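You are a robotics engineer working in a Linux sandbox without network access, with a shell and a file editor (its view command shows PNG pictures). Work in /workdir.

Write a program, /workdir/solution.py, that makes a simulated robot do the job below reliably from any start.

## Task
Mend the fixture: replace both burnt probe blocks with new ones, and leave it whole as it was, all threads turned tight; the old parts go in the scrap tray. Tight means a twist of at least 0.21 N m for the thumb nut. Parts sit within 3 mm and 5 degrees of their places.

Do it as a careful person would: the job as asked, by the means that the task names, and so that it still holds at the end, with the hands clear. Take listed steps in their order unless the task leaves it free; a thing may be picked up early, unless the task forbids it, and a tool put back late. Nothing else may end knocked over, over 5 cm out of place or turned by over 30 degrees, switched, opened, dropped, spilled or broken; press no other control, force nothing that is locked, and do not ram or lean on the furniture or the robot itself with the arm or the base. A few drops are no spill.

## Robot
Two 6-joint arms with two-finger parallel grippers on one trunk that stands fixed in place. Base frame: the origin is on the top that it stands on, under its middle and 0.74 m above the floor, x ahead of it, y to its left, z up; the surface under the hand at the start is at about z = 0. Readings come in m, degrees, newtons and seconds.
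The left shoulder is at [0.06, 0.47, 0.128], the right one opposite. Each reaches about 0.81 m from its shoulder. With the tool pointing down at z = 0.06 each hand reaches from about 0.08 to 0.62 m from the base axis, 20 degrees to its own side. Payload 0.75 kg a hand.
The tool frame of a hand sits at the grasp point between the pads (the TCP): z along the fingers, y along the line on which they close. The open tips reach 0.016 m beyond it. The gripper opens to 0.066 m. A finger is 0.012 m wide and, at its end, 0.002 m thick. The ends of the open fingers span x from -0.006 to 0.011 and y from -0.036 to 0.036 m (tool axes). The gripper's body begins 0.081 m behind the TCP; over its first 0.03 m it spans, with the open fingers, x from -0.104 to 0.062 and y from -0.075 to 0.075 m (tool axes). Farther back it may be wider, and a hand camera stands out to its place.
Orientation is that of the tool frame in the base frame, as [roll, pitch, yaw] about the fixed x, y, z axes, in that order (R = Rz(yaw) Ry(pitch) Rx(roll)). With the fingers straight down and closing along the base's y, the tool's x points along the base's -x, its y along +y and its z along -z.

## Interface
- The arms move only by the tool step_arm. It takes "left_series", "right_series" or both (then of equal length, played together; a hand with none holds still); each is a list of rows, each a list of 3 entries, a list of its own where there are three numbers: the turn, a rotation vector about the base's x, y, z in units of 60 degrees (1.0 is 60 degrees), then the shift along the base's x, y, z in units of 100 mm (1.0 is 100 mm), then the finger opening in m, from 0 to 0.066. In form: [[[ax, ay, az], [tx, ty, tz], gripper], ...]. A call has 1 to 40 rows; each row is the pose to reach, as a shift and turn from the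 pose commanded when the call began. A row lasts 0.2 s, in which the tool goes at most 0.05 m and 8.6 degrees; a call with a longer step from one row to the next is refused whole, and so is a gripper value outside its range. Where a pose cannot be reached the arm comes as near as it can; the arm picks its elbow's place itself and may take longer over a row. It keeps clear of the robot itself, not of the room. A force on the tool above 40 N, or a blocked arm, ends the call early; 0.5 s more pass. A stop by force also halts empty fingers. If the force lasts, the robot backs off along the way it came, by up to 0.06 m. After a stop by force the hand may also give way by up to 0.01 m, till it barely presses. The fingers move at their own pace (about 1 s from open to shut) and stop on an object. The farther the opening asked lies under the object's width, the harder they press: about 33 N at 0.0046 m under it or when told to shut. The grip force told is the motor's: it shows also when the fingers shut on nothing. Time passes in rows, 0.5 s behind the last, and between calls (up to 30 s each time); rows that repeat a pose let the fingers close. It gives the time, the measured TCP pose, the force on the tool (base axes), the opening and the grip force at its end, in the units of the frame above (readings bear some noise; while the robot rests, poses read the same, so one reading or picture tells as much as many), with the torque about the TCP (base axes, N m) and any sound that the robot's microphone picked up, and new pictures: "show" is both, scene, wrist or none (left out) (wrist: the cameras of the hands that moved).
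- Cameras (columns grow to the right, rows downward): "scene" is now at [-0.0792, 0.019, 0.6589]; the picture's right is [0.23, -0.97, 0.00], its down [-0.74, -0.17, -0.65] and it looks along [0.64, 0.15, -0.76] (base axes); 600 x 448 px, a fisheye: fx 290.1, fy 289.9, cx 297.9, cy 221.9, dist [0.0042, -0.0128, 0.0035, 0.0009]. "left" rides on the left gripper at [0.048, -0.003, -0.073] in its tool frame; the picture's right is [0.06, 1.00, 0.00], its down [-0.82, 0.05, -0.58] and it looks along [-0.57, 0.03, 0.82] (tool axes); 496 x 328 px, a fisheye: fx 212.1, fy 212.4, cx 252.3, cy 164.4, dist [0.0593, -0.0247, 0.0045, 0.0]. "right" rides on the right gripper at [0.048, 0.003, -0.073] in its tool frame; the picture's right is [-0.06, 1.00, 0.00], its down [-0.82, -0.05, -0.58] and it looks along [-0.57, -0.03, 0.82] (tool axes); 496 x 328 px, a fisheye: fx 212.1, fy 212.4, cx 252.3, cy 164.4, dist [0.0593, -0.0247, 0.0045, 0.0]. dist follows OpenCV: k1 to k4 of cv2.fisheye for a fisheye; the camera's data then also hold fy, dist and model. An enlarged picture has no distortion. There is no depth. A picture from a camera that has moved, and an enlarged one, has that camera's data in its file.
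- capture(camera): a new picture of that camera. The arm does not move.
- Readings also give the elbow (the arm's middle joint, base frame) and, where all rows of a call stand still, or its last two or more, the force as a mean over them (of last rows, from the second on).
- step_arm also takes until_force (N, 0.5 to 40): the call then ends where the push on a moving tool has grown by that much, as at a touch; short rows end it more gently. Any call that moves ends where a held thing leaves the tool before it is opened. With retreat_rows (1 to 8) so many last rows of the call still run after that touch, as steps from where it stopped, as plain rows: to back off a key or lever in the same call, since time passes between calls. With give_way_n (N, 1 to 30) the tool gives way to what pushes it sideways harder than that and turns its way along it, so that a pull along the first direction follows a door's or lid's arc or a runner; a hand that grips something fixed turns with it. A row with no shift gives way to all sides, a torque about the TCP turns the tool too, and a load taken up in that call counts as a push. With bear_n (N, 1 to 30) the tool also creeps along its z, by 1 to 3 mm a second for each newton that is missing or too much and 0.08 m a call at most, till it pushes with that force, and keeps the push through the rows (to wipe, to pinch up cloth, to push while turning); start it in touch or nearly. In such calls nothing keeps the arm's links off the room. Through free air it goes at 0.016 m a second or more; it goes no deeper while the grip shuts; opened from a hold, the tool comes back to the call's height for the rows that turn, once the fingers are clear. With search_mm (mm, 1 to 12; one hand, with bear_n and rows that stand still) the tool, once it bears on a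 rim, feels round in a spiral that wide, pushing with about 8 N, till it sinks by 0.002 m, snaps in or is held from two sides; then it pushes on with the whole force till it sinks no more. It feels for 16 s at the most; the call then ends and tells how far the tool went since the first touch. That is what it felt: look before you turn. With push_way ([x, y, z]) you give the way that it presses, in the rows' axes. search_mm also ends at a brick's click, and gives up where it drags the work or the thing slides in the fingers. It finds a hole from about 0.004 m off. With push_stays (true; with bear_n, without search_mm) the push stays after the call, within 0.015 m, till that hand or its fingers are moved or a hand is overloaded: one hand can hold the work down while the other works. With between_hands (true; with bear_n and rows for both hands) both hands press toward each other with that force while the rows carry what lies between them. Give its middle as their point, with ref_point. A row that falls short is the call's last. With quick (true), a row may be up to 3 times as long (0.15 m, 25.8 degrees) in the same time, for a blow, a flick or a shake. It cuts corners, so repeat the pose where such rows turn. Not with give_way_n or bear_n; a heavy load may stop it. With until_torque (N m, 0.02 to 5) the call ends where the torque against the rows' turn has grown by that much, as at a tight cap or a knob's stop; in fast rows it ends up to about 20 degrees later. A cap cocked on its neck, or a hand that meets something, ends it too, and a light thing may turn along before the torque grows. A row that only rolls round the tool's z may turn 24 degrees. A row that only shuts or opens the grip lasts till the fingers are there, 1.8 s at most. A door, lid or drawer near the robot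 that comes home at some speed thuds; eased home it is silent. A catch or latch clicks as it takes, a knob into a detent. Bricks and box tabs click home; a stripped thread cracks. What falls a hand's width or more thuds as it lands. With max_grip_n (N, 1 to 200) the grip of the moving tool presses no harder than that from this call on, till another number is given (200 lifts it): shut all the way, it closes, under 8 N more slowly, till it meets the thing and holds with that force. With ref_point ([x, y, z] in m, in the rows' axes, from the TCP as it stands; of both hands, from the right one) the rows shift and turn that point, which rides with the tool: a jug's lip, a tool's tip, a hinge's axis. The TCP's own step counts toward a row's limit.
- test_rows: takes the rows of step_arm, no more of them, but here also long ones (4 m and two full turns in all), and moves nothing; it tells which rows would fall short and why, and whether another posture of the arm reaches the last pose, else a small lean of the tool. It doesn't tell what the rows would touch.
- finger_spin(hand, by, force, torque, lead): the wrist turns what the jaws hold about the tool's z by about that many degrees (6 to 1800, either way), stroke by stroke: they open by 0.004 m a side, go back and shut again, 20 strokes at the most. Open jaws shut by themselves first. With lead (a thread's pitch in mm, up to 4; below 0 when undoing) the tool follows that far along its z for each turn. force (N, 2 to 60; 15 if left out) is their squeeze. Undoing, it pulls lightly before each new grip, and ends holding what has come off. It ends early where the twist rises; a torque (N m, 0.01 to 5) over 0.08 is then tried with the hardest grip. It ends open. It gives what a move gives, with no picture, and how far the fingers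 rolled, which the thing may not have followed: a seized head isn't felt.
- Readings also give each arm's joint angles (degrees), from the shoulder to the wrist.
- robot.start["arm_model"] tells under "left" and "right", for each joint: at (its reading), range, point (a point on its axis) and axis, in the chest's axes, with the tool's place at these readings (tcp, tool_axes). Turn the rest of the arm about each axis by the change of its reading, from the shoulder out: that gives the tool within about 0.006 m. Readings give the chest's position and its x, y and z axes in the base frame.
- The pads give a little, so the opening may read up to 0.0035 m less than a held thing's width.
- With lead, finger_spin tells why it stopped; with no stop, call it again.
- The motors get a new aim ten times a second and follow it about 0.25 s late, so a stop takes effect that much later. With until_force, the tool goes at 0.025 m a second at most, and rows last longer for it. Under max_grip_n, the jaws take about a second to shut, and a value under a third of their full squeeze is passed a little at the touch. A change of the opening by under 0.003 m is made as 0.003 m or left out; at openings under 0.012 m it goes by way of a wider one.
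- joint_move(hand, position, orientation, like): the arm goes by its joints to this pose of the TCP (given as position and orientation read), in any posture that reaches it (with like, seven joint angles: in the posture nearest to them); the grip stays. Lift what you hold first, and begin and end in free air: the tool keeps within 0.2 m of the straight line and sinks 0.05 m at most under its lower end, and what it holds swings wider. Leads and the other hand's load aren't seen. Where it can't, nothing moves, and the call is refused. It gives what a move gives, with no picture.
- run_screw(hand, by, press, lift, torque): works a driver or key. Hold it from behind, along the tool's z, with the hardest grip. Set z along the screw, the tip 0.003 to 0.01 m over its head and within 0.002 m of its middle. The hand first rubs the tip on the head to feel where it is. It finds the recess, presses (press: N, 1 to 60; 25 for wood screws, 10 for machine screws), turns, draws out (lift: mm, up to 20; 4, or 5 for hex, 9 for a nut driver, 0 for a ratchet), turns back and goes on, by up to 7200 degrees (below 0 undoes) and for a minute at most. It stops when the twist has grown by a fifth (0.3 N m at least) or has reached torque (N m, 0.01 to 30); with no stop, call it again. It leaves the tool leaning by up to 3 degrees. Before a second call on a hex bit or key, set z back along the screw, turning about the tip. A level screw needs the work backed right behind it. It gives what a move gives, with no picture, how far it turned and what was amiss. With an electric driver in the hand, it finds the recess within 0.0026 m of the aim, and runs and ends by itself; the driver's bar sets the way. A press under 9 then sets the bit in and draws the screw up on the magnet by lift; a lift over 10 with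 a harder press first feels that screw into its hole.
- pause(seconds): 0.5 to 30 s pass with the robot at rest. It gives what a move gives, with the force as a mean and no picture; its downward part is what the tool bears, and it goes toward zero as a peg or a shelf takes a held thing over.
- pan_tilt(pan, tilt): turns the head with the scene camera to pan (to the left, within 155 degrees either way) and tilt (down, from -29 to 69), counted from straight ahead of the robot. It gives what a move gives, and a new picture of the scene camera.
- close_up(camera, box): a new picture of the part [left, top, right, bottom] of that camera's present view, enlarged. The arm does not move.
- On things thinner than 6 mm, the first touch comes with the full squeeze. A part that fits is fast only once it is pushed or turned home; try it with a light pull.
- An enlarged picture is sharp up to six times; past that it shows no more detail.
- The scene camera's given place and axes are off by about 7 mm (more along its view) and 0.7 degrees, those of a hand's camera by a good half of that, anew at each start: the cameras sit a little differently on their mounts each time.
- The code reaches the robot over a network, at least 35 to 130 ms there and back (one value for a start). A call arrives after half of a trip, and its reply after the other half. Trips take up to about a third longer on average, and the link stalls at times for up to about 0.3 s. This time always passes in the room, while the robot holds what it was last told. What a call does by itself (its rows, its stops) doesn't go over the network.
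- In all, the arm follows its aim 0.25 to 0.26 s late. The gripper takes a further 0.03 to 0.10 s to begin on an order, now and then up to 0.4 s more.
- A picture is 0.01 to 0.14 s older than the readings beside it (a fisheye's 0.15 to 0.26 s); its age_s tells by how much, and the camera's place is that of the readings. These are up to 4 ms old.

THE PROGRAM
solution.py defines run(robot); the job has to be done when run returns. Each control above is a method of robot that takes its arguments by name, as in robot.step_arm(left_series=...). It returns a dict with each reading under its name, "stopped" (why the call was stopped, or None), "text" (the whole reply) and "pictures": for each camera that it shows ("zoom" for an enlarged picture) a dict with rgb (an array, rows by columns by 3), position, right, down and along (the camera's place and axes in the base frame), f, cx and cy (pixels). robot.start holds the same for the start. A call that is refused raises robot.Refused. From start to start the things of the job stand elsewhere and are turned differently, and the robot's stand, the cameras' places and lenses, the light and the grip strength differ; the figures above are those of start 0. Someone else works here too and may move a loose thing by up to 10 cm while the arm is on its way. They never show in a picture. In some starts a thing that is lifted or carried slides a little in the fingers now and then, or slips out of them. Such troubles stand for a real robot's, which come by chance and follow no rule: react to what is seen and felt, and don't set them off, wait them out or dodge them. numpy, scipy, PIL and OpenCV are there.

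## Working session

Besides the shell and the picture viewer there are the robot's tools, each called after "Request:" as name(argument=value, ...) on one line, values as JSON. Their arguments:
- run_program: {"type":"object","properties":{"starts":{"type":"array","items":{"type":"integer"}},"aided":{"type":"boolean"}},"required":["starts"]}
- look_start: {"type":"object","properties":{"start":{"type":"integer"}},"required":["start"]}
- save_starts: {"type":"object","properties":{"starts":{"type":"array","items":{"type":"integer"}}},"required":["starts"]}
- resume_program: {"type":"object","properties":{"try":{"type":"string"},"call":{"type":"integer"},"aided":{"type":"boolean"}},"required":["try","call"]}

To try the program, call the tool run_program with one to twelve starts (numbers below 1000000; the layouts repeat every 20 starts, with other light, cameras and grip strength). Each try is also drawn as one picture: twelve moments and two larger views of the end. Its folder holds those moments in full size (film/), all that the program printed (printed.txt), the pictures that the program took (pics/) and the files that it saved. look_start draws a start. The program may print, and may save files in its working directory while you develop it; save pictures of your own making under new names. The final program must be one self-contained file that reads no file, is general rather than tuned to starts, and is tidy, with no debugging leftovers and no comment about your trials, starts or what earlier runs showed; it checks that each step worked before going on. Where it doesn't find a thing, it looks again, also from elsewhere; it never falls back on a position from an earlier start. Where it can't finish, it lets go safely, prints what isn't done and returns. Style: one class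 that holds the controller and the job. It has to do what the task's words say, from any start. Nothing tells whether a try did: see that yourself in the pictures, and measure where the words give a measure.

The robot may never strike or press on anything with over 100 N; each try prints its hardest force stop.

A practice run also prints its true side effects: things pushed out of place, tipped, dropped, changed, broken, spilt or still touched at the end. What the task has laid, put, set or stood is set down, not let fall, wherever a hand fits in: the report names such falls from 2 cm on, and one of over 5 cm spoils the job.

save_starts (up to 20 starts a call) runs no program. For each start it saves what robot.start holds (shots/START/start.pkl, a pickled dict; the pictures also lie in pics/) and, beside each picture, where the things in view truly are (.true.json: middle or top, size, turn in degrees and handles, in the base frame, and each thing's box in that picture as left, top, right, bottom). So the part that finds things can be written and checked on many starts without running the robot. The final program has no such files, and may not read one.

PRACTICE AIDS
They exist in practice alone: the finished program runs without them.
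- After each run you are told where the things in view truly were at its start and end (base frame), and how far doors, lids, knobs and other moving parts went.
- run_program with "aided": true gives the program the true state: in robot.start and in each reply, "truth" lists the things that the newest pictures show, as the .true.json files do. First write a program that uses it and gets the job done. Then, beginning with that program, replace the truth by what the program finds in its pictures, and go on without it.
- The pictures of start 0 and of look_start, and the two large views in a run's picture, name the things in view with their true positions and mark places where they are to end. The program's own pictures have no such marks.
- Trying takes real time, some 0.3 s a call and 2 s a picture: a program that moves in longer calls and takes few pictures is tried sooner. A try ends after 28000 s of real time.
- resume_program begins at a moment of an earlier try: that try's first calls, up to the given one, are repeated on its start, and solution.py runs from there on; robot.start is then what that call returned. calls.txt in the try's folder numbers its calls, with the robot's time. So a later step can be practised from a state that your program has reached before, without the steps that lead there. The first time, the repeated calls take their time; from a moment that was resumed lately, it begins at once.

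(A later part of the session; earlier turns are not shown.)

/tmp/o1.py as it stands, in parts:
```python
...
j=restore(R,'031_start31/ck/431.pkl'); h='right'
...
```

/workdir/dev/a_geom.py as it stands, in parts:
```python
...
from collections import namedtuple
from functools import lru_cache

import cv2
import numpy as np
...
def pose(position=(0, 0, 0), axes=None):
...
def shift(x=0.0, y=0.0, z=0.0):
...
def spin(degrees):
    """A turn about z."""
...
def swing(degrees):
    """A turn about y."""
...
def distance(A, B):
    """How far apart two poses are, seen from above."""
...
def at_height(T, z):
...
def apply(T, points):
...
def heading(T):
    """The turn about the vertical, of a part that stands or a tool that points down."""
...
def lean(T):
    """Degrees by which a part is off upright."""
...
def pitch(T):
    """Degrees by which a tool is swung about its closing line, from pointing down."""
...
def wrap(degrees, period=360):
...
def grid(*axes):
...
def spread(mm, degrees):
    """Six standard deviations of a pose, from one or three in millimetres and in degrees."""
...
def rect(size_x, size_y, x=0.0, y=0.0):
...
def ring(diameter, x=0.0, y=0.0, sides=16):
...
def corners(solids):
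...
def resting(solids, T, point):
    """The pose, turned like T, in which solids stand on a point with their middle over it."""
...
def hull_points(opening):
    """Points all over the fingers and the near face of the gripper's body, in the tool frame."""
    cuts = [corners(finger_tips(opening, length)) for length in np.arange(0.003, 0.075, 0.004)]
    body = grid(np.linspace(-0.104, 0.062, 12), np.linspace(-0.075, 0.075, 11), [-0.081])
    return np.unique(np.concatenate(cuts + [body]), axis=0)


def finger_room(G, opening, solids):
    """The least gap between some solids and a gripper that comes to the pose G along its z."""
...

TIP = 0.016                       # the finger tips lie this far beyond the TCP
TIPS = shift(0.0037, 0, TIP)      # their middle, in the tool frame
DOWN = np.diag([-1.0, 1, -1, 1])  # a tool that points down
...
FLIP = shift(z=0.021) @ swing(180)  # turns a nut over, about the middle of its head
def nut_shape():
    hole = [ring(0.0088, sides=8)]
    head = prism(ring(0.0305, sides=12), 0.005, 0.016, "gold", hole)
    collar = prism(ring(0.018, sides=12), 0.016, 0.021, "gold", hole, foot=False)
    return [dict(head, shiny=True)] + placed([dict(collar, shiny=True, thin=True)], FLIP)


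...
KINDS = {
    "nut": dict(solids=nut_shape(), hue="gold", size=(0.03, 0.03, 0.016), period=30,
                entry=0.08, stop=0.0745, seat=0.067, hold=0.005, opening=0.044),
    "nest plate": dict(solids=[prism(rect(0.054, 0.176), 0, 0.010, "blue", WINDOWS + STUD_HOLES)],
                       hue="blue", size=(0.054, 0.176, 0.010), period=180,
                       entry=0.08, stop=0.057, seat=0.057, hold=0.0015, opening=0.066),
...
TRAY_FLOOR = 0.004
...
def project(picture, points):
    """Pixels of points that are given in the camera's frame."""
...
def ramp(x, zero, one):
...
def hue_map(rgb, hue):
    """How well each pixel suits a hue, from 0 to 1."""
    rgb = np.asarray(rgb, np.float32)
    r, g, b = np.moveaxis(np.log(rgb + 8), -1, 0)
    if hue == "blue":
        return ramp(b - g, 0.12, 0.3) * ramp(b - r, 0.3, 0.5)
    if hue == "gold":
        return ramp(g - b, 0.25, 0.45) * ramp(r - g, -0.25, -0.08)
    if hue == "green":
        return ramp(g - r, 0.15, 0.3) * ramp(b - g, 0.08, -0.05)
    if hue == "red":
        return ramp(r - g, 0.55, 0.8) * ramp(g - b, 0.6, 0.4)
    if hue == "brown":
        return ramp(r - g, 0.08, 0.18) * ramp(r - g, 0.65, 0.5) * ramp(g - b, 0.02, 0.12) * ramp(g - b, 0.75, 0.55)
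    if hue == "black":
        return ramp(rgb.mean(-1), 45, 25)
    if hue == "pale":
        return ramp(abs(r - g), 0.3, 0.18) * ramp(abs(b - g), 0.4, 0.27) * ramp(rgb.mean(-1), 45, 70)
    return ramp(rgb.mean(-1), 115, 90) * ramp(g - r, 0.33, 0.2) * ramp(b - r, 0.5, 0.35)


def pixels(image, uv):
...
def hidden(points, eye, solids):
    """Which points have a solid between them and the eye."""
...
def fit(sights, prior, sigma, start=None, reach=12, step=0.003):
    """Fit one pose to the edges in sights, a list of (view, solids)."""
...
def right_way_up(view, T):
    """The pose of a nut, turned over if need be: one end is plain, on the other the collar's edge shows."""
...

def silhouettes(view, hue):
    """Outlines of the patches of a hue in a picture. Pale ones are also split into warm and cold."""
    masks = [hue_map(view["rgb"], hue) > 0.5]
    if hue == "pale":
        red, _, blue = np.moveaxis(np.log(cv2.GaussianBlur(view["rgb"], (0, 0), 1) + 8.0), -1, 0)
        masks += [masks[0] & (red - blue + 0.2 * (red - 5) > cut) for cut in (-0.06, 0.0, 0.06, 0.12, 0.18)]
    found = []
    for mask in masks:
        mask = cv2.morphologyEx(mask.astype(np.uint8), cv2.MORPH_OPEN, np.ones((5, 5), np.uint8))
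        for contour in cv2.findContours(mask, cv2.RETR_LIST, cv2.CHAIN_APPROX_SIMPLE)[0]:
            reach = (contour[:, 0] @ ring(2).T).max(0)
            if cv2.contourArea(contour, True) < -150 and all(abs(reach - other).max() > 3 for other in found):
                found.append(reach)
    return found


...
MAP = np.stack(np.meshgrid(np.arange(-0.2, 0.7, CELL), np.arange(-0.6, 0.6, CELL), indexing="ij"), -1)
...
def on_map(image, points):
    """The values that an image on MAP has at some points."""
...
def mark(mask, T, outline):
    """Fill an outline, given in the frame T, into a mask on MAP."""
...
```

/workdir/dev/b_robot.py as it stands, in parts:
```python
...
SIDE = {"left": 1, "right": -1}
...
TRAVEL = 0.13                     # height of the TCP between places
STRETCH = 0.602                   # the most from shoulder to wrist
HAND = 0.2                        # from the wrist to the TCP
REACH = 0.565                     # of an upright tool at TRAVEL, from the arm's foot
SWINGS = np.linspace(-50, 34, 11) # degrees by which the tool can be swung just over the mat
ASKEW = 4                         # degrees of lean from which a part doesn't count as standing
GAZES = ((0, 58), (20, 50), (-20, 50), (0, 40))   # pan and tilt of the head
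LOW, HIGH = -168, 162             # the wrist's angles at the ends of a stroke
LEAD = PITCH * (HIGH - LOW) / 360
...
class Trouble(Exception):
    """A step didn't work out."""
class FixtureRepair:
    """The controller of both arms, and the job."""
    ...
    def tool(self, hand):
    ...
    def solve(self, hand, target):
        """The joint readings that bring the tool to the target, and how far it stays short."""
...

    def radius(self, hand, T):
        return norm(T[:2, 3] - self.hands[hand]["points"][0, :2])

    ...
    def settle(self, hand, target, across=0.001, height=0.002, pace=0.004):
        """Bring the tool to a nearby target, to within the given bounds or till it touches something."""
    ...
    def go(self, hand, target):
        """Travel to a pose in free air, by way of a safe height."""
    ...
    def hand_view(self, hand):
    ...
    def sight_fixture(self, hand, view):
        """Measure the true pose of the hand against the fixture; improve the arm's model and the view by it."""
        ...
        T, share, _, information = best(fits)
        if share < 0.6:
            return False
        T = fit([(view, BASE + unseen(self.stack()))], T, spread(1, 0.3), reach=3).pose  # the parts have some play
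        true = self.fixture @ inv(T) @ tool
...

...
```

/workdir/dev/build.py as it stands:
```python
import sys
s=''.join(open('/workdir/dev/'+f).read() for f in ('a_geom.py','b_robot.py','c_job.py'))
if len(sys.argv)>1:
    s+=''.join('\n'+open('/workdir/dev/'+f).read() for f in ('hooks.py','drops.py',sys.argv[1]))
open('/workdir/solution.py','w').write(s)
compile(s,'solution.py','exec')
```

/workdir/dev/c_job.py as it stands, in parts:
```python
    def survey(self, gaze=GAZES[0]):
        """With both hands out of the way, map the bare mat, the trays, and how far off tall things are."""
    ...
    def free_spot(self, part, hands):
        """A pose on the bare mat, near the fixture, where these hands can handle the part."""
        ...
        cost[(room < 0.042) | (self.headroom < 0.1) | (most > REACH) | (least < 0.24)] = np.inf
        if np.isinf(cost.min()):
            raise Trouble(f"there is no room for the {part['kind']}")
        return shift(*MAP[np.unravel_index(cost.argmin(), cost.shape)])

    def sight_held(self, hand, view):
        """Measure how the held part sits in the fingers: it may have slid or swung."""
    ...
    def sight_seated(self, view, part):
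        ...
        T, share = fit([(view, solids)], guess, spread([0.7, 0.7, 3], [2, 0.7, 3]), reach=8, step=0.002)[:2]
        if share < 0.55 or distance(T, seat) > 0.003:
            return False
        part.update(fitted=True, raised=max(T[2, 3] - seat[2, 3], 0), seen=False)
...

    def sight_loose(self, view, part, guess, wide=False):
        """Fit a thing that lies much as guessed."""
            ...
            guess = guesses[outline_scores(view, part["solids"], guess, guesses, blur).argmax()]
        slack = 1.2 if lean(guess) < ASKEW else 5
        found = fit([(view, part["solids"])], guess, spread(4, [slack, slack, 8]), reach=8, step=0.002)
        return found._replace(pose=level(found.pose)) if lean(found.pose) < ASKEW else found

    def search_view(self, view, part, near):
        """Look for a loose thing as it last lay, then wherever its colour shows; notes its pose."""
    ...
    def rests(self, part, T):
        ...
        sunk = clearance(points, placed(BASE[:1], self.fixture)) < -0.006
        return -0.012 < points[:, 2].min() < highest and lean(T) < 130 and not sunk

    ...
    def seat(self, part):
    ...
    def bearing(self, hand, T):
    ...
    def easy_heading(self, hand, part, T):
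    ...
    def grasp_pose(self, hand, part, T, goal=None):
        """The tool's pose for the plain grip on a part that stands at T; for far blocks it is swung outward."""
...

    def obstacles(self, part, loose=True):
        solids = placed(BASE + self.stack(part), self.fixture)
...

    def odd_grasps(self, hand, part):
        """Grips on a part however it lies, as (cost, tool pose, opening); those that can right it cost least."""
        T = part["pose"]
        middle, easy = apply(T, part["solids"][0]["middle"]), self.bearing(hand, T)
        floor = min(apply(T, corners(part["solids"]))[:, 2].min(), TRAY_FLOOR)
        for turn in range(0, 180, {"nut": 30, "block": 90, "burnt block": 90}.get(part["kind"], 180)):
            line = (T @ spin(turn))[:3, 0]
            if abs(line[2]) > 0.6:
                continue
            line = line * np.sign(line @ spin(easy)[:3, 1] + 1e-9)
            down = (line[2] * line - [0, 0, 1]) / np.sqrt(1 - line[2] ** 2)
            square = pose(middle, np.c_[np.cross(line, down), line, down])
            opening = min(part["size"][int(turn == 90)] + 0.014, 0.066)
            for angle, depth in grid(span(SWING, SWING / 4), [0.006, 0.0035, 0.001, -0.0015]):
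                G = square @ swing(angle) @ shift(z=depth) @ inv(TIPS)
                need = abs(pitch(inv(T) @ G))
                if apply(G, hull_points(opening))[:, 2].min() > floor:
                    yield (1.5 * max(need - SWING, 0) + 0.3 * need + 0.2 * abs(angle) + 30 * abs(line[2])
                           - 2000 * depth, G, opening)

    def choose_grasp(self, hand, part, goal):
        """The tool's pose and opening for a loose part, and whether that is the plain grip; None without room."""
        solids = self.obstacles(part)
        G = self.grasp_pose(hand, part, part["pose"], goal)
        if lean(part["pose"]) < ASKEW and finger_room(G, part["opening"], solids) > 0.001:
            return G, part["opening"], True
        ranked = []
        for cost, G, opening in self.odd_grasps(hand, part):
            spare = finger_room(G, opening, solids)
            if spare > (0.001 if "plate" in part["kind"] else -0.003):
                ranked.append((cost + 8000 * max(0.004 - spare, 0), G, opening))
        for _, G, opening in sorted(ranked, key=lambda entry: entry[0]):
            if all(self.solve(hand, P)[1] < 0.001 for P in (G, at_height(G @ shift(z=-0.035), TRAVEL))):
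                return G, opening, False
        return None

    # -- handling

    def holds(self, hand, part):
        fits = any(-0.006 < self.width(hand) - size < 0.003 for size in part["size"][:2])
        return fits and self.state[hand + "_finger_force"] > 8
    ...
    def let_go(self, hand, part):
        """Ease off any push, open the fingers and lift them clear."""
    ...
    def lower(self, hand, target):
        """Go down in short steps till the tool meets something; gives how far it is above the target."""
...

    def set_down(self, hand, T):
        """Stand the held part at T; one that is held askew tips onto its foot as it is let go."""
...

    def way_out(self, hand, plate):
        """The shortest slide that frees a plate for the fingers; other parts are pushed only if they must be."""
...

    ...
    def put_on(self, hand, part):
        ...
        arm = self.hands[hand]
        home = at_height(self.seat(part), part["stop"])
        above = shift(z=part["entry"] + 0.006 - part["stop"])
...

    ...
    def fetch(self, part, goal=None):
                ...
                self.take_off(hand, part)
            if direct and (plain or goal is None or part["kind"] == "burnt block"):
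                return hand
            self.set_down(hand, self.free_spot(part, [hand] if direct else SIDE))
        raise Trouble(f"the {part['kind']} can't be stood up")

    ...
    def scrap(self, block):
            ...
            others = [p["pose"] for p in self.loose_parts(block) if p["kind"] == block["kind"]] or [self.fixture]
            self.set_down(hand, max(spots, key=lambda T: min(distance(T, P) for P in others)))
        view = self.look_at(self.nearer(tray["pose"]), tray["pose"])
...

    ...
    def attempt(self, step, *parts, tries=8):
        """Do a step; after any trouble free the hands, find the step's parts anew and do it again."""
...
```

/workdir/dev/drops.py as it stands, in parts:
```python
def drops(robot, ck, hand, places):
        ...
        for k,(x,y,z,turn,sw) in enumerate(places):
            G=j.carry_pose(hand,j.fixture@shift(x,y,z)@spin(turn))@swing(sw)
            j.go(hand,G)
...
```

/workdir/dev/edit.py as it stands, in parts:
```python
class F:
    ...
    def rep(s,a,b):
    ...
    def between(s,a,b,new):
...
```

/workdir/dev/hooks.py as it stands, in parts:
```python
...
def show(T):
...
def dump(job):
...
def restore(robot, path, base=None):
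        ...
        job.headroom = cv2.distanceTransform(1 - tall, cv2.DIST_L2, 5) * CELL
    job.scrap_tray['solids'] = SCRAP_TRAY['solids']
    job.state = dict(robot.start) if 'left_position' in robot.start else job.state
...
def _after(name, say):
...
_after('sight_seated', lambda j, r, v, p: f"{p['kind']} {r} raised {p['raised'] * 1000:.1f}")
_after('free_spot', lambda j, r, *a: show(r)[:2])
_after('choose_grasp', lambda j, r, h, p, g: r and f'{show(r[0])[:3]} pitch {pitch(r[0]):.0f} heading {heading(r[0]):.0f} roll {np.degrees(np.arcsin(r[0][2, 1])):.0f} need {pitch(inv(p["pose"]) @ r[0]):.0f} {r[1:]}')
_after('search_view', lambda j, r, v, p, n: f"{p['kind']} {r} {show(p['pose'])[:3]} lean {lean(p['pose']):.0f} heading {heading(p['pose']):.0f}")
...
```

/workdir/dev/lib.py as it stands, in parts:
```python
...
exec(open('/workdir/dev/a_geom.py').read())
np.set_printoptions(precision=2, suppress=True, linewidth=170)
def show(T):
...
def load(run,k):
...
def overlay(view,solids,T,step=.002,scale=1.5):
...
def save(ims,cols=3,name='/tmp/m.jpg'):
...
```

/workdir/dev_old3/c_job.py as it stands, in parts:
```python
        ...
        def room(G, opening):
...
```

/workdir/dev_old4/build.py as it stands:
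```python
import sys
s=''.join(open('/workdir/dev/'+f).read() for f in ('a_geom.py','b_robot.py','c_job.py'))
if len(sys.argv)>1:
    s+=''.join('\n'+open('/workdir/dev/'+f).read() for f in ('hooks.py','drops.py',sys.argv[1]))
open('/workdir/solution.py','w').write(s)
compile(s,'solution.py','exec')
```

```bash
cd /workdir/dev; grep -n 'def right_way_up\|def resting\|def nut_shape\|^FLIP\|def edge_points' a_geom.py; grep -n 'SWING\|limits\|in the hand' b_robot.py; grep -n 'SWING\|free_spot\|landing_pose\|carry_pose' c_job.py; cat edit.py
```

```text
161:def resting(solids, T, point):
224:FLIP = shift(z=0.021) @ swing(180)  # turns a nut over, about the middle of its head
227:def nut_shape():
327:def edge_points(solid, eye, up, step):
454:def right_way_up(view, T):
10:SWINGS = np.linspace(-50, 34, 11) # degrees by which the tool can be swung just over the mat
35:            limits = np.radians(model["range"])[JOINTS]
36:            limits[2], limits[4, 0] = (0.35, 2.65), 0.3  # elbow and wrist are kept from straightening or folding
40:                zero=np.radians(model["at"])[JOINTS], limits=limits, home=pose(model["tcp"] + chest, u @ v),
111:            q = np.clip(q, *arm["limits"].T)
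204:                    raise Trouble("something is in the hand's way")
28:    def free_spot(self, part, hands):
204:    def carry_pose(self, hand, T):
210:    def landing_pose(self, hand, T):
212:        arm, G = self.hands[hand], self.carry_pose(hand, T)
213:        G = G @ swing(np.clip(pitch(G), -SWING, SWING) - pitch(G))
239:            for angle, depth in grid(span(SWING, SWING / 4), [0.006, 0.0035, 0.001, -0.0015]):
243:                    yield (1.5 * max(need - SWING, 0) + 0.3 * need + 0.2 * abs(angle) + 30 * abs(line[2])
332:        self.go(hand, shift(z=0.045) @ self.landing_pose(hand, T))
334:        target = self.landing_pose(hand, T)
421:        self.go(hand, at_height(self.carry_pose(hand, home), TRAVEL))
424:            if abs(pitch(self.carry_pose(hand, home))) > 24:
426:            self.settle(hand, shift(z=0.004) @ above @ self.carry_pose(hand, home), 0.002, 0.003, pace=0.006)
431:            self.settle(hand, above @ self.carry_pose(hand, home), 0.0005, 0.0025)
432:            self.insert(hand, self.carry_pose(hand, home))
437:            self.lift(hand, self.way_to(hand, above @ self.carry_pose(hand, home))[2], 10)
520:            self.set_down(hand, self.free_spot(part, [hand] if direct else SIDE))
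526:        self.set_down(hand, self.free_spot(part, [hand]))
581:                self.set_down(hand, self.free_spot(part, [hand]))
class F:
    def __init__(s,p): s.p='/workdir/dev/'+p; s.s=open(s.p).read()
    def rep(s,a,b):
        assert s.s.count(a)==1,(s.s.count(a),a); s.s=s.s.replace(a,b); s.save()
    def between(s,a,b,new):
        assert s.s.count(a)==1,(s.s.count(a),a); i=s.s.index(a); j=s.s.index(b,i+1); s.s=s.s[:i]+new+s.s[j:]; s.save()
    def save(s): open(s.p,'w').write(s.s)
```

```bash
cd /workdir/dev; python3 - <<'E'
from edit import F
f=F('a_geom.py')
f.between('def right_way_up(','def silhouettes(','''def wrong_way_up(view, T):
    """Whether a nut at T shows the other end: one is plain, on the other the collar's edge stands out."""
    eye = apply(inv(T), view["camera"][:3, 3])
    if abs(eye[2]) < 0.6 * norm(eye):
        return False
    spokes = ring(2, sides=48)[:, None] * np.arange(0.0065, 0.013, 0.0004)[:, None]
    spokes = apply(T if eye[2] > 0 else T @ FLIP, np.dstack([spokes, np.full(spokes.shape[:2], 0.016)]))
    light = pixels(view["rgb"], project(view, apply(inv(view["camera"]), spokes))).mean(2)
    light = uniform_filter1d(np.log(light + 20), 3, axis=0, mode="wrap")
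    kinks = abs(light[:, :-6] + light[:, 6:] - 2 * light[:, 3:-3]).max(1)
    kinks[hidden(spokes[:, -1], view["camera"][:3, 3], view["screens"])] = 0
    return (np.percentile(kinks, 75) > 0.17) == (eye[2] > 0)


''')
f.rep('''    """Points all over the fingers and the near face of the gripper's body, in the tool frame."""''','''    """Points all over the fingers, the near face of the gripper's body and the wrist, in the tool frame."""''')
f.rep('''    return np.unique(np.concatenate(cuts + [body]), axis=0)''','''    wrist = np.c_[ring(0.09, sides=8), np.full(8, -HAND)]
    return np.unique(np.concatenate(cuts + [body, wrist]), axis=0)''')
f.rep('''TIP = 0.016                       # the finger tips''','''HAND = 0.2                        # from the wrist to the TCP
TIP = 0.016                       # the finger tips''')
f=F('b_robot.py')
f.rep('''HAND = 0.2                        # from the wrist to the TCP
''','')
f.rep('''SWINGS = np.linspace(-50, 34, 11) # degrees by which the tool can be swung just over the mat
ASKEW = 4                         # degrees of lean from which a part doesn't count as standing
''','''ASKEW = 4                         # degrees of lean from which a part doesn't count as standing
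SWINGS = np.linspace(-50, 34, 11)                 # degrees by which the tool can be swung just over the mat
''')
f.rep('''    def radius(self, hand, T):''','''    def reaches(self, hand, G):
        """Whether the tool can take a pose, and the one from which it comes down to it."""
        return all(self.solve(hand, P)[1] < 0.001 for P in (G, at_height(G @ shift(z=-0.035), TRAVEL)))

    def radius(self, hand, T):''')

f=F('c_job.py')
f.rep('''    def free_spot(self, part, hands):
        """A pose on the bare mat, near the fixture, where these hands can handle the part."""''','''    def free_spots(self, part, hands):
        """Places on the bare mat where these hands can handle the part; those near the fixture come first."""''')
f.rep('''        if np.isinf(cost.min()):
            raise Trouble(f"there is no room for the {part['kind']}")
        return shift(*MAP[np.unravel_index(cost.argmin(), cost.shape)])
''','''        spots = []
        while len(spots) < 50 and np.isfinite(cost.min()):
            spots.append(shift(*MAP[np.unravel_index(cost.argmin(), cost.shape)]))
            cost[norm(MAP - spots[-1][:2, 3], axis=2) < 0.025] = np.inf
        return spots
''')
f.rep('''        if share < 0.55 or distance(T, seat) > 0.003:
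''','''        if share < 0.55 or distance(T, seat) > 0.003 or (part["kind"] == "nut" and wrong_way_up(view, T)):
''')
f.rep('''        slack = 1.2 if lean(guess) < ASKEW else 5
        found = fit([(view, part["solids"])], guess, spread(4, [slack, slack, 8]), reach=8, step=0.002)
''','''        slack = 1.2 if abs(wrap(lean(guess), 180)) < ASKEW else 5
        sights, sigma = [(view, part["solids"])], spread(4, [slack, slack, 8])
        found = fit(sights, guess, sigma, reach=8, step=0.002)
        if part["kind"] == "nut" and wrong_way_up(view, found.pose):
            found = fit(sights, found.pose @ FLIP, sigma, reach=8, step=0.002)
''')
f.rep('''< highest and lean(T) < 130 and not sunk''','''< highest and not sunk and (lean(T) < 130 or part["kind"] == "nut")''')
f.between('    def carry_pose(','    def obstacles(','''    def handy(self, hand, T):
        """A pose for the held part: T, turned in a way that makes no odds to the part but suits the arm."""
        part = self.hands[hand]["part"]
        turn = wrap(self.easy_heading(hand, part, T) - heading(self.carry_pose(hand, T)))
        return T @ spin(turn - wrap(turn, part["period"]))

    def carry_pose(self, hand, T):
        """The tool's pose that brings the held part to T."""
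        return T @ inv(self.hands[hand]["grasp"])

    def landing_pose(self, hand, T):
        """The tool's pose that rests the held part on the place of T, turned like T as far as the tool can swing."""
        arm, G = self.hands[hand], self.carry_pose(hand, T)
        G = G @ swing(np.clip(pitch(G), SWINGS[0], SWINGS[-1]) - pitch(G))
        return self.carry_pose(hand, resting(arm["part"]["solids"], G @ arm["grasp"], T[:3, 3]))

    def near_tall(self, G, opening):
        return on_map(self.headroom, apply(G, hull_points(opening))).min() < 0.015

''')
f.between('    def odd_grasps(','    # -- handling','''    def odd_grasps(self, hand, part):
        """Grips on a part however it lies, as (cost, tool pose, opening); those that can right it cost least."""
        T = part["pose"]
        middle, easy = apply(T, part["solids"][0]["middle"]), self.bearing(hand, T)
        floor = min(apply(T, corners(part["solids"]))[:, 2].min(), TRAY_FLOOR)
        for turn in range(0, 360, {"nut": 30, "block": 90, "burnt block": 90}.get(part["kind"], 180)):
            line = (T @ spin(turn))[:3, 0]
            if abs(line[2]) > 0.6:
                continue
            down = (line[2] * line - [0, 0, 1]) / np.sqrt(1 - line[2] ** 2)
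            square = pose(middle, np.c_[np.cross(line, down), line, down])
            awkward = 30 * abs(line[2]) + 0.1 * abs(wrap(heading(square) - easy))
            opening = min(part["size"][int(turn % 180 == 90)] + 0.014, 0.066)
            for angle, depth in grid(SWINGS, [0.006, 0.0035, 0.001, -0.0015]):
                G = square @ swing(angle) @ shift(z=depth) @ inv(TIPS)
                need = pitch(inv(T) @ G)
                left = abs(need - np.clip(need, SWINGS[0], SWINGS[-1]))
                if apply(G, hull_points(opening))[:, 2].min() > floor:
                    yield awkward + 1.5 * left + 0.3 * abs(need) + 0.2 * abs(angle) - 2000 * depth, G, opening

    def choose_grasp(self, hand, part, goal):
        """The tool's pose and opening for a loose part, and whether that is the plain grip; None without room."""
        solids = self.obstacles(part)
        G = self.grasp_pose(hand, part, part["pose"], goal)
        if lean(part["pose"]) < ASKEW and finger_room(G, part["opening"], solids) > 0.001:
            return G, part["opening"], True
        ranked = []
        for cost, G, opening in self.odd_grasps(hand, part):
            spare = finger_room(G, opening, solids)
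            if spare > (0.001 if "plate" in part["kind"] else -0.003):
                ranked.append((cost + 8000 * max(0.004 - spare, 0) + 200 * self.near_tall(G, opening), G, opening))
        for _, G, opening in sorted(ranked, key=lambda entry: entry[0]):
            if self.reaches(hand, G):
                return G, opening, False
        return None

    def choose_landing(self, hand, spots):
        """How the held part is to come down, on the first of some spots where the hand has room.

        One that is held askew is brought as nearly upright as the tool can be swung; where that
        leaves it on its side, there has to be room for the next grip, which swings the other way.
        """
        part, grasp = self.hands[hand]["part"], self.hands[hand]["grasp"]
        need, opening, solids = pitch(inv(grasp)), part["opening"], self.obstacles(part)
        if spots and abs(need) < 20:
            return self.handy(hand, spots[0])
        for angle in sorted(SWINGS, key=lambda a: abs(a - need)):
            swings = [0, SWINGS[1 if need > 0 else -2] - angle] if abs(need - angle) > 45 else [0]
            for spot, turn in product(spots, range(-90, 270, 180 if "plate" in part["kind"] else 30)):
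                T = spot @ pose(axes=(spin(turn) @ DOWN @ swing(angle) @ grasp)[:3, :3])
                tips = self.landing_pose(hand, T) @ TIPS
                if all(not self.near_tall(G, opening) and finger_room(G, opening, solids) > 0.006
                       and self.reaches(hand, G) for G in (tips @ swing(a) @ inv(TIPS) for a in swings)):
                    return T
        raise Trouble(f"there is no room for the {part['kind']}")

''')
f.between('    def set_down(','    def way_out(','''    def set_down(self, hand, spots):
        """Set the held part down on one of some spots; if askew, it tips onto its nearest face as it is let go."""
        arm, T = self.hands[hand], self.choose_landing(hand, spots)
        part = arm["part"]
        self.mat[mark(np.zeros_like(self.mat), pose(T[:3, 3]), rect(*part["size"][:2])) > 0] = 0
        self.go(hand, shift(z=0.045) @ self.landing_pose(hand, T))
        self.sight_held(hand, self.hand_view(hand))
        target = self.landing_pose(hand, T)
        self.settle(hand, shift(z=0.011) @ target, 0.003, 0.004, pace=0.008)
        if self.lower(hand, target) > 0.009:
            raise Trouble(f"something is in the way of the {part['kind']}")
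        G = self.tool(hand)
        x, y, _ = apply(G @ arm["grasp"], part["solids"][0]["middle"])
        tipped = G @ swing(wrap(pitch(inv(arm["grasp"])) - pitch(G), 90)) @ arm["grasp"]
        part.update(pose=resting(part["solids"], tipped, (x, y, T[2, 3])), seen=True)
        self.let_go(hand, part)

''')
f.rep('''        if share < 0.6:
            raise Trouble(f"the {part['kind']} isn't where it was")
        self.settle(hand, T @''','''        if share < 0.6 or abs(lean(T) - lean(part["pose"])) > 45:
            raise Trouble(f"the {part['kind']} isn't where it was")
        self.settle(hand, T @''')
f.rep('''        home = at_height(self.seat(part), part["stop"])''','''        home = self.handy(hand, at_height(self.seat(part), part["stop"]))''')
f.rep('''            if direct and (plain or goal is None or part["kind"] == "burnt block"):
                return hand
            self.set_down(hand, self.free_spot(part, [hand] if direct else SIDE))''','''            if direct and (plain or part["kind"] == "burnt block"):
                return hand
            self.set_down(hand, self.free_spots(part, [hand] if direct or lean(T) > ASKEW else SIDE))''')
f.rep('''        self.set_down(hand, self.free_spot(part, [hand]))

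    def scrap''','''        self.set_down(hand, self.free_spots(part, [hand]))

    def scrap''')
f.rep('''self.set_down(hand, self.free_spot(part, [hand]))
            else''','''self.set_down(hand, self.free_spots(part, [hand]))
            else''')
f.rep('''self.set_down(hand, max(spots, key=lambda T: min(distance(T, P) for P in others)))''','''self.set_down(hand, [max(spots, key=lambda T: min(distance(T, P) for P in others))])''')
f=F('a_geom.py')
f.rep('from functools import lru_cache\n','from functools import lru_cache\nfrom itertools import product\n')
f=F('hooks.py')
f.rep("_after('free_spot', lambda j, r, *a: show(r)[:2])","_after('choose_landing', lambda j, r, h, s: f'{show(r)[:2]} lean {lean(r):.0f} tool pitch {pitch(j.landing_pose(h, r)):.0f} heading {heading(j.landing_pose(h, r)):.0f}')")
f.rep("    job.scrap_tray['solids']","    for a in job.hands.values(): a['limits'][2], a['limits'][4, 0] = (0.35, 2.65), 0.3\n    job.scrap_tray['solids']")
f.rep("{show(r[0])[:3]} pitch","{show(r[0])[:3]} pitch")
f=F('drops.py')
f.rep("G=j.carry_pose(hand,j.fixture@shift(x,y,z)@spin(turn))","G=j.carry_pose(hand,j.handy(hand,j.fixture@shift(x,y,z)@spin(turn)))")
E
cd ..; python3 dev/build.py && echo built
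cat > /tmp/n5.py <<'E'
# old vs new edge code on saved fits
import sys,glob,pickle,importlib
import numpy as np
old={}; exec(open('/workdir/dev_old4/a_geom.py').read(),old)
new={}; exec(open('/workdir/dev/a_geom.py').read(),new)
fs=sorted(glob.glob('/workdir/runs/031_start2[158]/fits/*.pkl')+glob.glob('/workdir/runs/031_start49/fits/*.pkl')+glob.glob('/workdir/runs/030_start33/fits/*.pkl'))
D=[]
for f in fs:
    sights,prior,sigma,start,reach,step=pickle.load(open(f,'rb'))
    s0=sights[0][1]
    isnut=len(s0)==1 and len(s0[0]['planes'])==14
    a=old['fit'](sights,prior,sigma,start,reach,step)
    def conv(solids):
        out=[]
        for s in solids:
            if len(s['planes'])==14 and s['hue']=='gold':
                z=s['planes'][-2][:3]; x=s['holes'][0][0]-s['top']; x/=np.linalg.norm(x)
                P=new['pose'](s['top'],np.c_[x,np.cross(z,x),z])@new['shift'](z=-.016)@new['spin'](-22.5)
                out+=new['placed'](new['nut_shape'](),P)
            else: out.append(dict(s,shiny=False))
        return out
    b=new['fit']([(v,conv(s)) for v,s in sights],prior,sigma,start,reach,step)
    if a.share>.6:
        d=new['untwist'](np.linalg.inv(a.pose)@b.pose)
        D.append((isnut,a.share,b.share,np.linalg.norm(d[:3])*1000,np.degrees(np.linalg.norm(d[3:])),f[14:]))
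for k in (False,True):
    X=np.array([d[1:5] for d in D if d[0]==k]); print(k,len(X),'share old/new',X[:,0].mean().round(3),X[:,1].mean().round(3),'min new',X[:,1].min().round(2),'dpos',np.percentile(X[:,2],[50,95,100]).round(2),'drot',np.percentile(X[:,3],[50,95,100]).round(2))
for d in sorted(D,key=lambda d:d[2]-d[1])[:8]: print(d)
E
python3 /tmp/n5.py
```

```text
built
False 573 share old/new 0.942 0.943 min new 0.6 dpos [0.   0.03 0.3 ] drot [0.   0.03 0.31]
True 87 share old/new 0.956 0.966 min new 0.62 dpos [0.07 0.27 0.36] drot [0.16 0.57 1.3 ]
(False, np.float64(0.8324022346368715), np.float64(0.776536312849162), np.float64(0.3010795674090443), np.float64(0.3110945843387452), '031_start21/fits/056.pkl')
(True, np.float64(0.9333333333333333), np.float64(0.9019607843137255), np.float64(0.047986278625297855), np.float64(0.05055223464104127), '031_start49/fits/115.pkl')
(True, np.float64(0.7166666666666667), np.float64(0.696969696969697), np.float64(0.015927968157057094), np.float64(0.07388655795318913), '031_start49/fits/131.pkl')
(True, np.float64(1.0), np.float64(0.9807692307692307), np.float64(0.280005814028995), np.float64(0.20692048092031468), '030_start33/fits/025.pkl')
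(False, np.float64(1.0), np.float64(0.9827586206896551), np.float64(0.0002678267739731717), np.float64(0.0008003558209579893), '030_start33/fits/063.pkl')
(True, np.float64(0.9583333333333334), np.float64(0.9423076923076923), np.float64(0.034390426636726555), np.float64(0.3125344763372089), '031_start21/fits/126.pkl')
(True, np.float64(0.9782608695652174), np.float64(0.9622641509433962), np.float64(0.20527090568728742), np.float64(0.27907629633123876), '031_start28/fits/117.pkl')
(True, np.float64(0.9827586206896551), np.float64(0.967741935483871), np.float64(0.05131266539399465), np.float64(0.12899349928412535), '031_start28/fits/096.pkl')
```

```bash
cd /workdir; cat > /tmp/n6.py <<'E'
import sys,pickle,glob,time
src=''.join(open('/workdir/dev/'+f).read() for f in ('a_geom.py','b_robot.py','c_job.py'))
exec(src)
lib=open('/workdir/dev/lib.py').read(); exec(lib[lib.index('np.set_print'):])
def fix(solids): return [dict(s,shiny=s.get('shiny',False),thin=s.get('thin',False)) for s in solids]
j=FixtureRepair.__new__(FixtureRepair); j.__dict__.update(pickle.load(open('runs/031_start31/ck/431.pkl','rb'))); j.parts=[]
V=[(t,v,shift(.225,-.217) if t in 'ab' else shift(.027,-.155),j.fixture) for t,v in pickle.load(open('runs/033_start31/v.pkl','rb')) if t in 'abhijkl']
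for f in sorted(glob.glob('runs/031_start23/views/*nut*')+glob.glob('runs/029_start3[57]/views/*nut*')+glob.glob('runs/031_start31/views/4[13]*nut*')):
    v,p,near,d=pickle.load(open(f,'rb')); V.append((f[5:8]+f[14:16]+' '+f[-11:-8],v,near,d['fixture']))
ims=[]
for tag,v,near,fx in V:
    j.fixture=fx
    nut=dict(KINDS['nut'],kind='nut',seen=False,fitted=False,pose=near)
    t=time.time(); ok=j.search_view(v,nut,near); T=nut['pose']
    F=j.sight_loose(v,nut,T)
    print(tag,ok,show(T)[:3].round(),'lean',round(lean(T)),'axis',T[:3,2].round(2),'share',round(F.share,2),round(F.merit,2),round(time.time()-t,1),'s')
    loc=apply(inv(v['camera']),apply(T,(0,0,.01))); uv=project(v,loc)*1.5
    im=overlay(v,nut['solids'],T); h=int(1.5*v['f']*0.028/norm(loc)); x,y=np.clip(uv,0,740).astype(int)
    im=np.pad(im,((300,300),(300,300),(0,0)))[y-h+300:y+h+300,x-h+300:x+h+300]
    im=cv2.resize(im,(230,230),interpolation=cv2.INTER_CUBIC).copy(); cv2.putText(im,tag,(4,14),0,.45,(255,0,0)); ims.append(im)
save(ims,6)
E
python3 /tmp/n6.py
```

```text
a True [ 225. -219.   13.] lean 180 axis [-0. -0. -1.] share 1.0 0.68 0.7 s
b True [ 225. -218.   17.] lean 179 axis [-0.02 -0.01 -1.  ] share 0.76 0.5 1.2 s
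h True [  13. -163.   16.] lean 91 axis [ 0.99  0.11 -0.02] share 0.78 0.43 0.6 s
i True [  14. -162.   15.] lean 90 axis [1.   0.08 0.01] share 0.95 0.48 0.6 s
j True [  14. -163.   13.] lean 93 axis [ 0.99  0.12 -0.05] share 0.98 0.52 0.6 s
k True [  14. -163.   12.] lean 91 axis [ 0.99  0.1  -0.02] share 0.82 0.4 0.6 s
l True [  13. -163.   12.] lean 92 axis [ 1.    0.09 -0.04] share 0.91 0.45 0.6 s
02935 427 True [ 283. -236.   14.] lean 180 axis [ 0. -0. -1.] share 1.0 0.62 0.7 s
02935 535 True [231. 135.  -2.] lean 0 axis [0. 0. 1.] share 1.0 0.62 0.7 s
02935 /72 True [ 143. -161.   14.] lean 180 axis [ 0.  0. -1.] share 0.98 0.65 0.7 s
02935 /78 True [ 144. -161.   14.] lean 180 axis [ 0.  0. -1.] share 1.0 0.65 0.8 s
02937 116 True [181. 216.  18.] lean 180 axis [-0. -0. -1.] share 1.0 0.6 0.7 s
02937 123 True [182. 217.  15.] lean 180 axis [-0. -0. -1.] share 1.0 0.59 0.7 s
03123 439 True [  48. -180.   15.] lean 180 axis [ 0. -0. -1.] share 1.0 0.64 0.7 s
03123 545 True [191. 196.  -3.] lean 0 axis [0. 0. 1.] share 1.0 0.62 0.7 s
03123 /79 True [ 110. -193.   17.] lean 180 axis [ 0. -0. -1.] share 0.98 0.64 0.8 s
03123 /87 True [ 111. -192.   16.] lean 180 axis [ 0. -0. -1.] share 1.0 0.64 0.8 s
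03131 414 True [ 255. -186.   -3.] lean 0 axis [0. 0. 1.] share 1.0 0.62 0.7 s
03131 431 True [ 224. -217.   11.] lean 171 axis [ 0.1   0.13 -0.99] share 1.0 0.7 0.7 s
03131 436 True [ 225. -219.   14.] lean 180 axis [-0.  0. -1.] share 1.0 0.68 0.8 s
```

View /tmp/m.jpg

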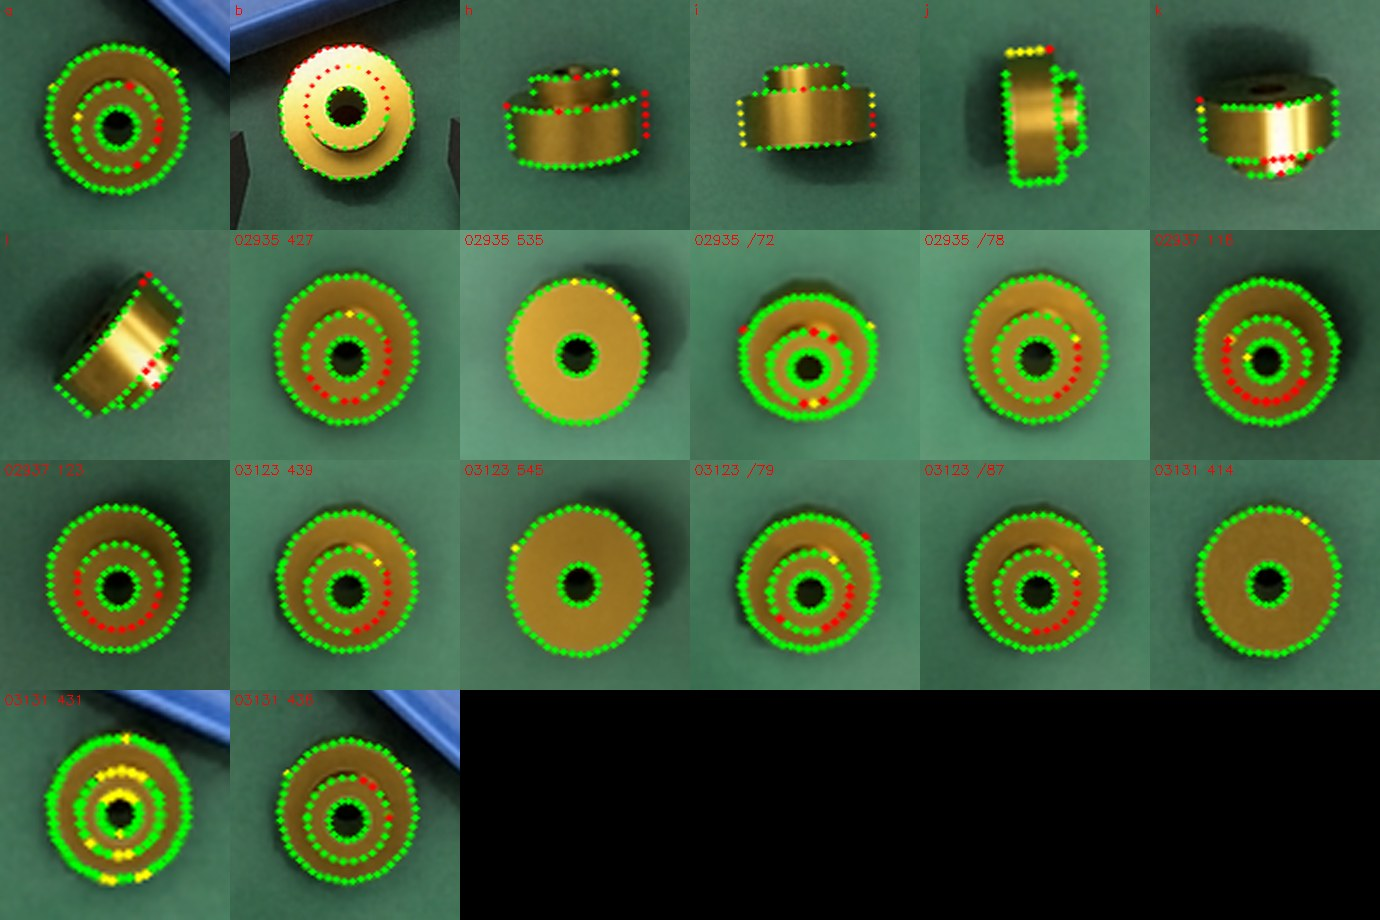

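```bash
cd /workdir/dev; python3 - <<'E'
from edit import F
f=F('a_geom.py')
f.rep('''    if hue == "green":''','''    if hue == "brass":  # gold, or white with glare
        return np.maximum(hue_map(rgb, "gold"), ramp(rgb[..., 0], 225, 245))
    if hue == "green":''')
f.rep('''0.005, 0.016, "gold", hole)''','''0.005, 0.016, "brass", hole)''')
f.rep('''0.016, 0.021, "gold", hole, foot''','''0.016, 0.021, "brass", hole, foot''')
f=F('hooks.py')
f.rep("    job.scrap_tray['solids']","    job.scrap_tray['solids']")
E
cd ..; python3 /tmp/n6.py | head -8; python3 /tmp/n5.py | head -5
cat > dev/x16.py <<'E'
def logged(j, body):
    import contextlib, traceback
    f=open('log.txt','w'); err=''
    try:
        with contextlib.redirect_stdout(f): body()
    except Exception: err=traceback.format_exc()[-700:]
    f.close(); dump(j)
    print('\n'.join(l[:130] for l in open('log.txt').read().split('\n') if l.startswith(('Trouble','Giving','The fixture','>>')))[-1500:], err)
def run(robot):
    j=restore(robot,'031_start31/ck/431.pkl')
    nut=[p for p in j.parts if p['kind']=='nut' and p['seen'] and distance(p['pose'],shift(.225,-.217))<.03][0]
    logged(j, lambda: (j.attempt(j.screw_down,nut,tries=3), j.survey()))
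E
python3 dev/build.py x16.py
```

```text
a True [ 225. -219.   13.] lean 180 axis [-0. -0. -1.] share 1.0 0.68 0.7 s
b True [ 225. -218.   17.] lean 180 axis [-0. -0. -1.] share 1.0 0.58 0.6 s
h True [  13. -163.   16.] lean 91 axis [ 0.99  0.11 -0.02] share 0.78 0.43 0.6 s
i True [  14. -162.   15.] lean 90 axis [1.   0.08 0.01] share 0.95 0.48 0.6 s
j True [  14. -163.   13.] lean 93 axis [ 0.99  0.12 -0.05] share 0.98 0.52 0.6 s
k True [  13. -163.   11.] lean 93 axis [ 0.99  0.09 -0.05] share 1.0 0.5 0.6 s
l True [  13. -163.   12.] lean 93 axis [ 1.    0.08 -0.05] share 0.95 0.48 0.6 s
02935 427 True [ 283. -236.   14.] lean 180 axis [ 0. -0. -1.] share 1.0 0.62 0.6 s
False 573 share old/new 0.942 0.943 min new 0.6 dpos [0.   0.03 0.3 ] drot [0.   0.03 0.31]
True 87 share old/new 0.956 0.975 min new 0.84 dpos [0.07 0.28 0.57] drot [0.16 0.61 1.3 ]
(False, np.float64(0.8324022346368715), np.float64(0.776536312849162), np.float64(0.3010795674090443), np.float64(0.3110945843387452), '031_start21/fits/056.pkl')
(True, np.float64(1.0), np.float64(0.9807692307692307), np.float64(0.280005814028995), np.float64(0.20692048092031468), '030_start33/fits/025.pkl')
(False, np.float64(1.0), np.float64(0.9827586206896551), np.float64(0.0002678267739731717), np.float64(0.0008003558209579893), '030_start33/fits/063.pkl')
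```

Request:
resume_program(try="031_start31", call=431)

```text
start 31: the program ran to its end; ended at 1252 s after 91 calls; force stops 2, the hardest at 60 N; side effects: pf nest is still touched; pf nut is still touched; picture: runs/034_start31/film.png
truly, at the start (base frame, m): probe block middle [0.156, -0.232, 0.023], turned -61.0 degrees; probe block middle [0.225, 0.0, 0.049], turned -90.0 degrees; probe block middle [0.185, -0.284, 0.023], turned -61.0 degrees; guide plate middle [0.225, 0.0, 0.053], turned -90.0 degrees; nest plate middle [0.225, 0.0, 0.063], turned -90.0 degrees; thumb nut middle [0.225, 0.07, 0.075], turned -90.0 degrees; thumb nut middle [0.225, -0.07, 0.075], turned -90.0 degrees; burnt probe block middle [0.225, 0.034, 0.049], turned -90.0 degrees; burnt probe block middle [0.225, -0.034, 0.049], turned -90.0 degrees; scrap tray inside top [0.305, 0.27, 0.004], turned -90.0 degrees; leaflet middle [0.498, -0.006, 0.133], turned -91.0 degrees; block tray middle [0.171, -0.258, 0.008], turned -61.0 degrees; scrap tray middle [0.305, 0.27, 0.013], turned -90.0 degrees
truly, at the end (base frame, m): probe block middle [0.225, 0.034, 0.049], turned -90.0 degrees; probe block middle [0.225, 0.0, 0.049], turned -90.0 degrees; probe block middle [0.225, -0.034, 0.049], turned -90.0 degrees; guide plate middle [0.224, 0.0, 0.053], turned -90.0 degrees; nest plate middle [0.224, 0.0, 0.063], turned -90.0 degrees; thumb nut middle [0.19, 0.187, 0.008], turned -131.0 degrees; thumb nut middle [0.225, -0.07, 0.075], turned 5.0 degrees; burnt probe block middle [0.303, 0.244, 0.023], turned -90.0 degrees; burnt probe block middle [0.303, 0.303, 0.023], turned -90.0 degrees; scrap tray inside top [0.305, 0.27, 0.004], turned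 -90.0 degrees; block tray middle [0.171, -0.258, 0.008], turned -61.0 degrees; leaflet middle [0.498, -0.006, 0.133], turned -91.0 degrees; scrap tray middle [0.305, 0.27, 0.013], turned -90.0 degrees
Trouble: stopped in row 13 (right hand): the arm was blocked (hand on something outside); the commanded pose is now the measured o
Trouble: stopped in row 5 (right hand): the force on the tool passed its limit at 60 N (the readings are from after the stop); the
Trouble: stopped in row 5 (right hand): the force on the tool passed its limit at 56 N (the readings are from after the stop); the Traceback (most recent call last):
  File "solution.py", line 1798, in logged
    with contextlib.redirect_stdout(f): body()
                                        ~~~~^^
  File "solution.py", line 1805, in <lambda>
    logged(j, lambda: (j.attempt(j.screw_down,nut,tries=3), j.survey()))
                       ~~~~~~~~~^^^^^^^^^^^^^^^^^^^^^^^^^^
  File "solution.py", line 1595, in attempt
    raise Trouble(f"a step failed {tries} times")
<run_path>.Trouble: a step failed 3 times
```

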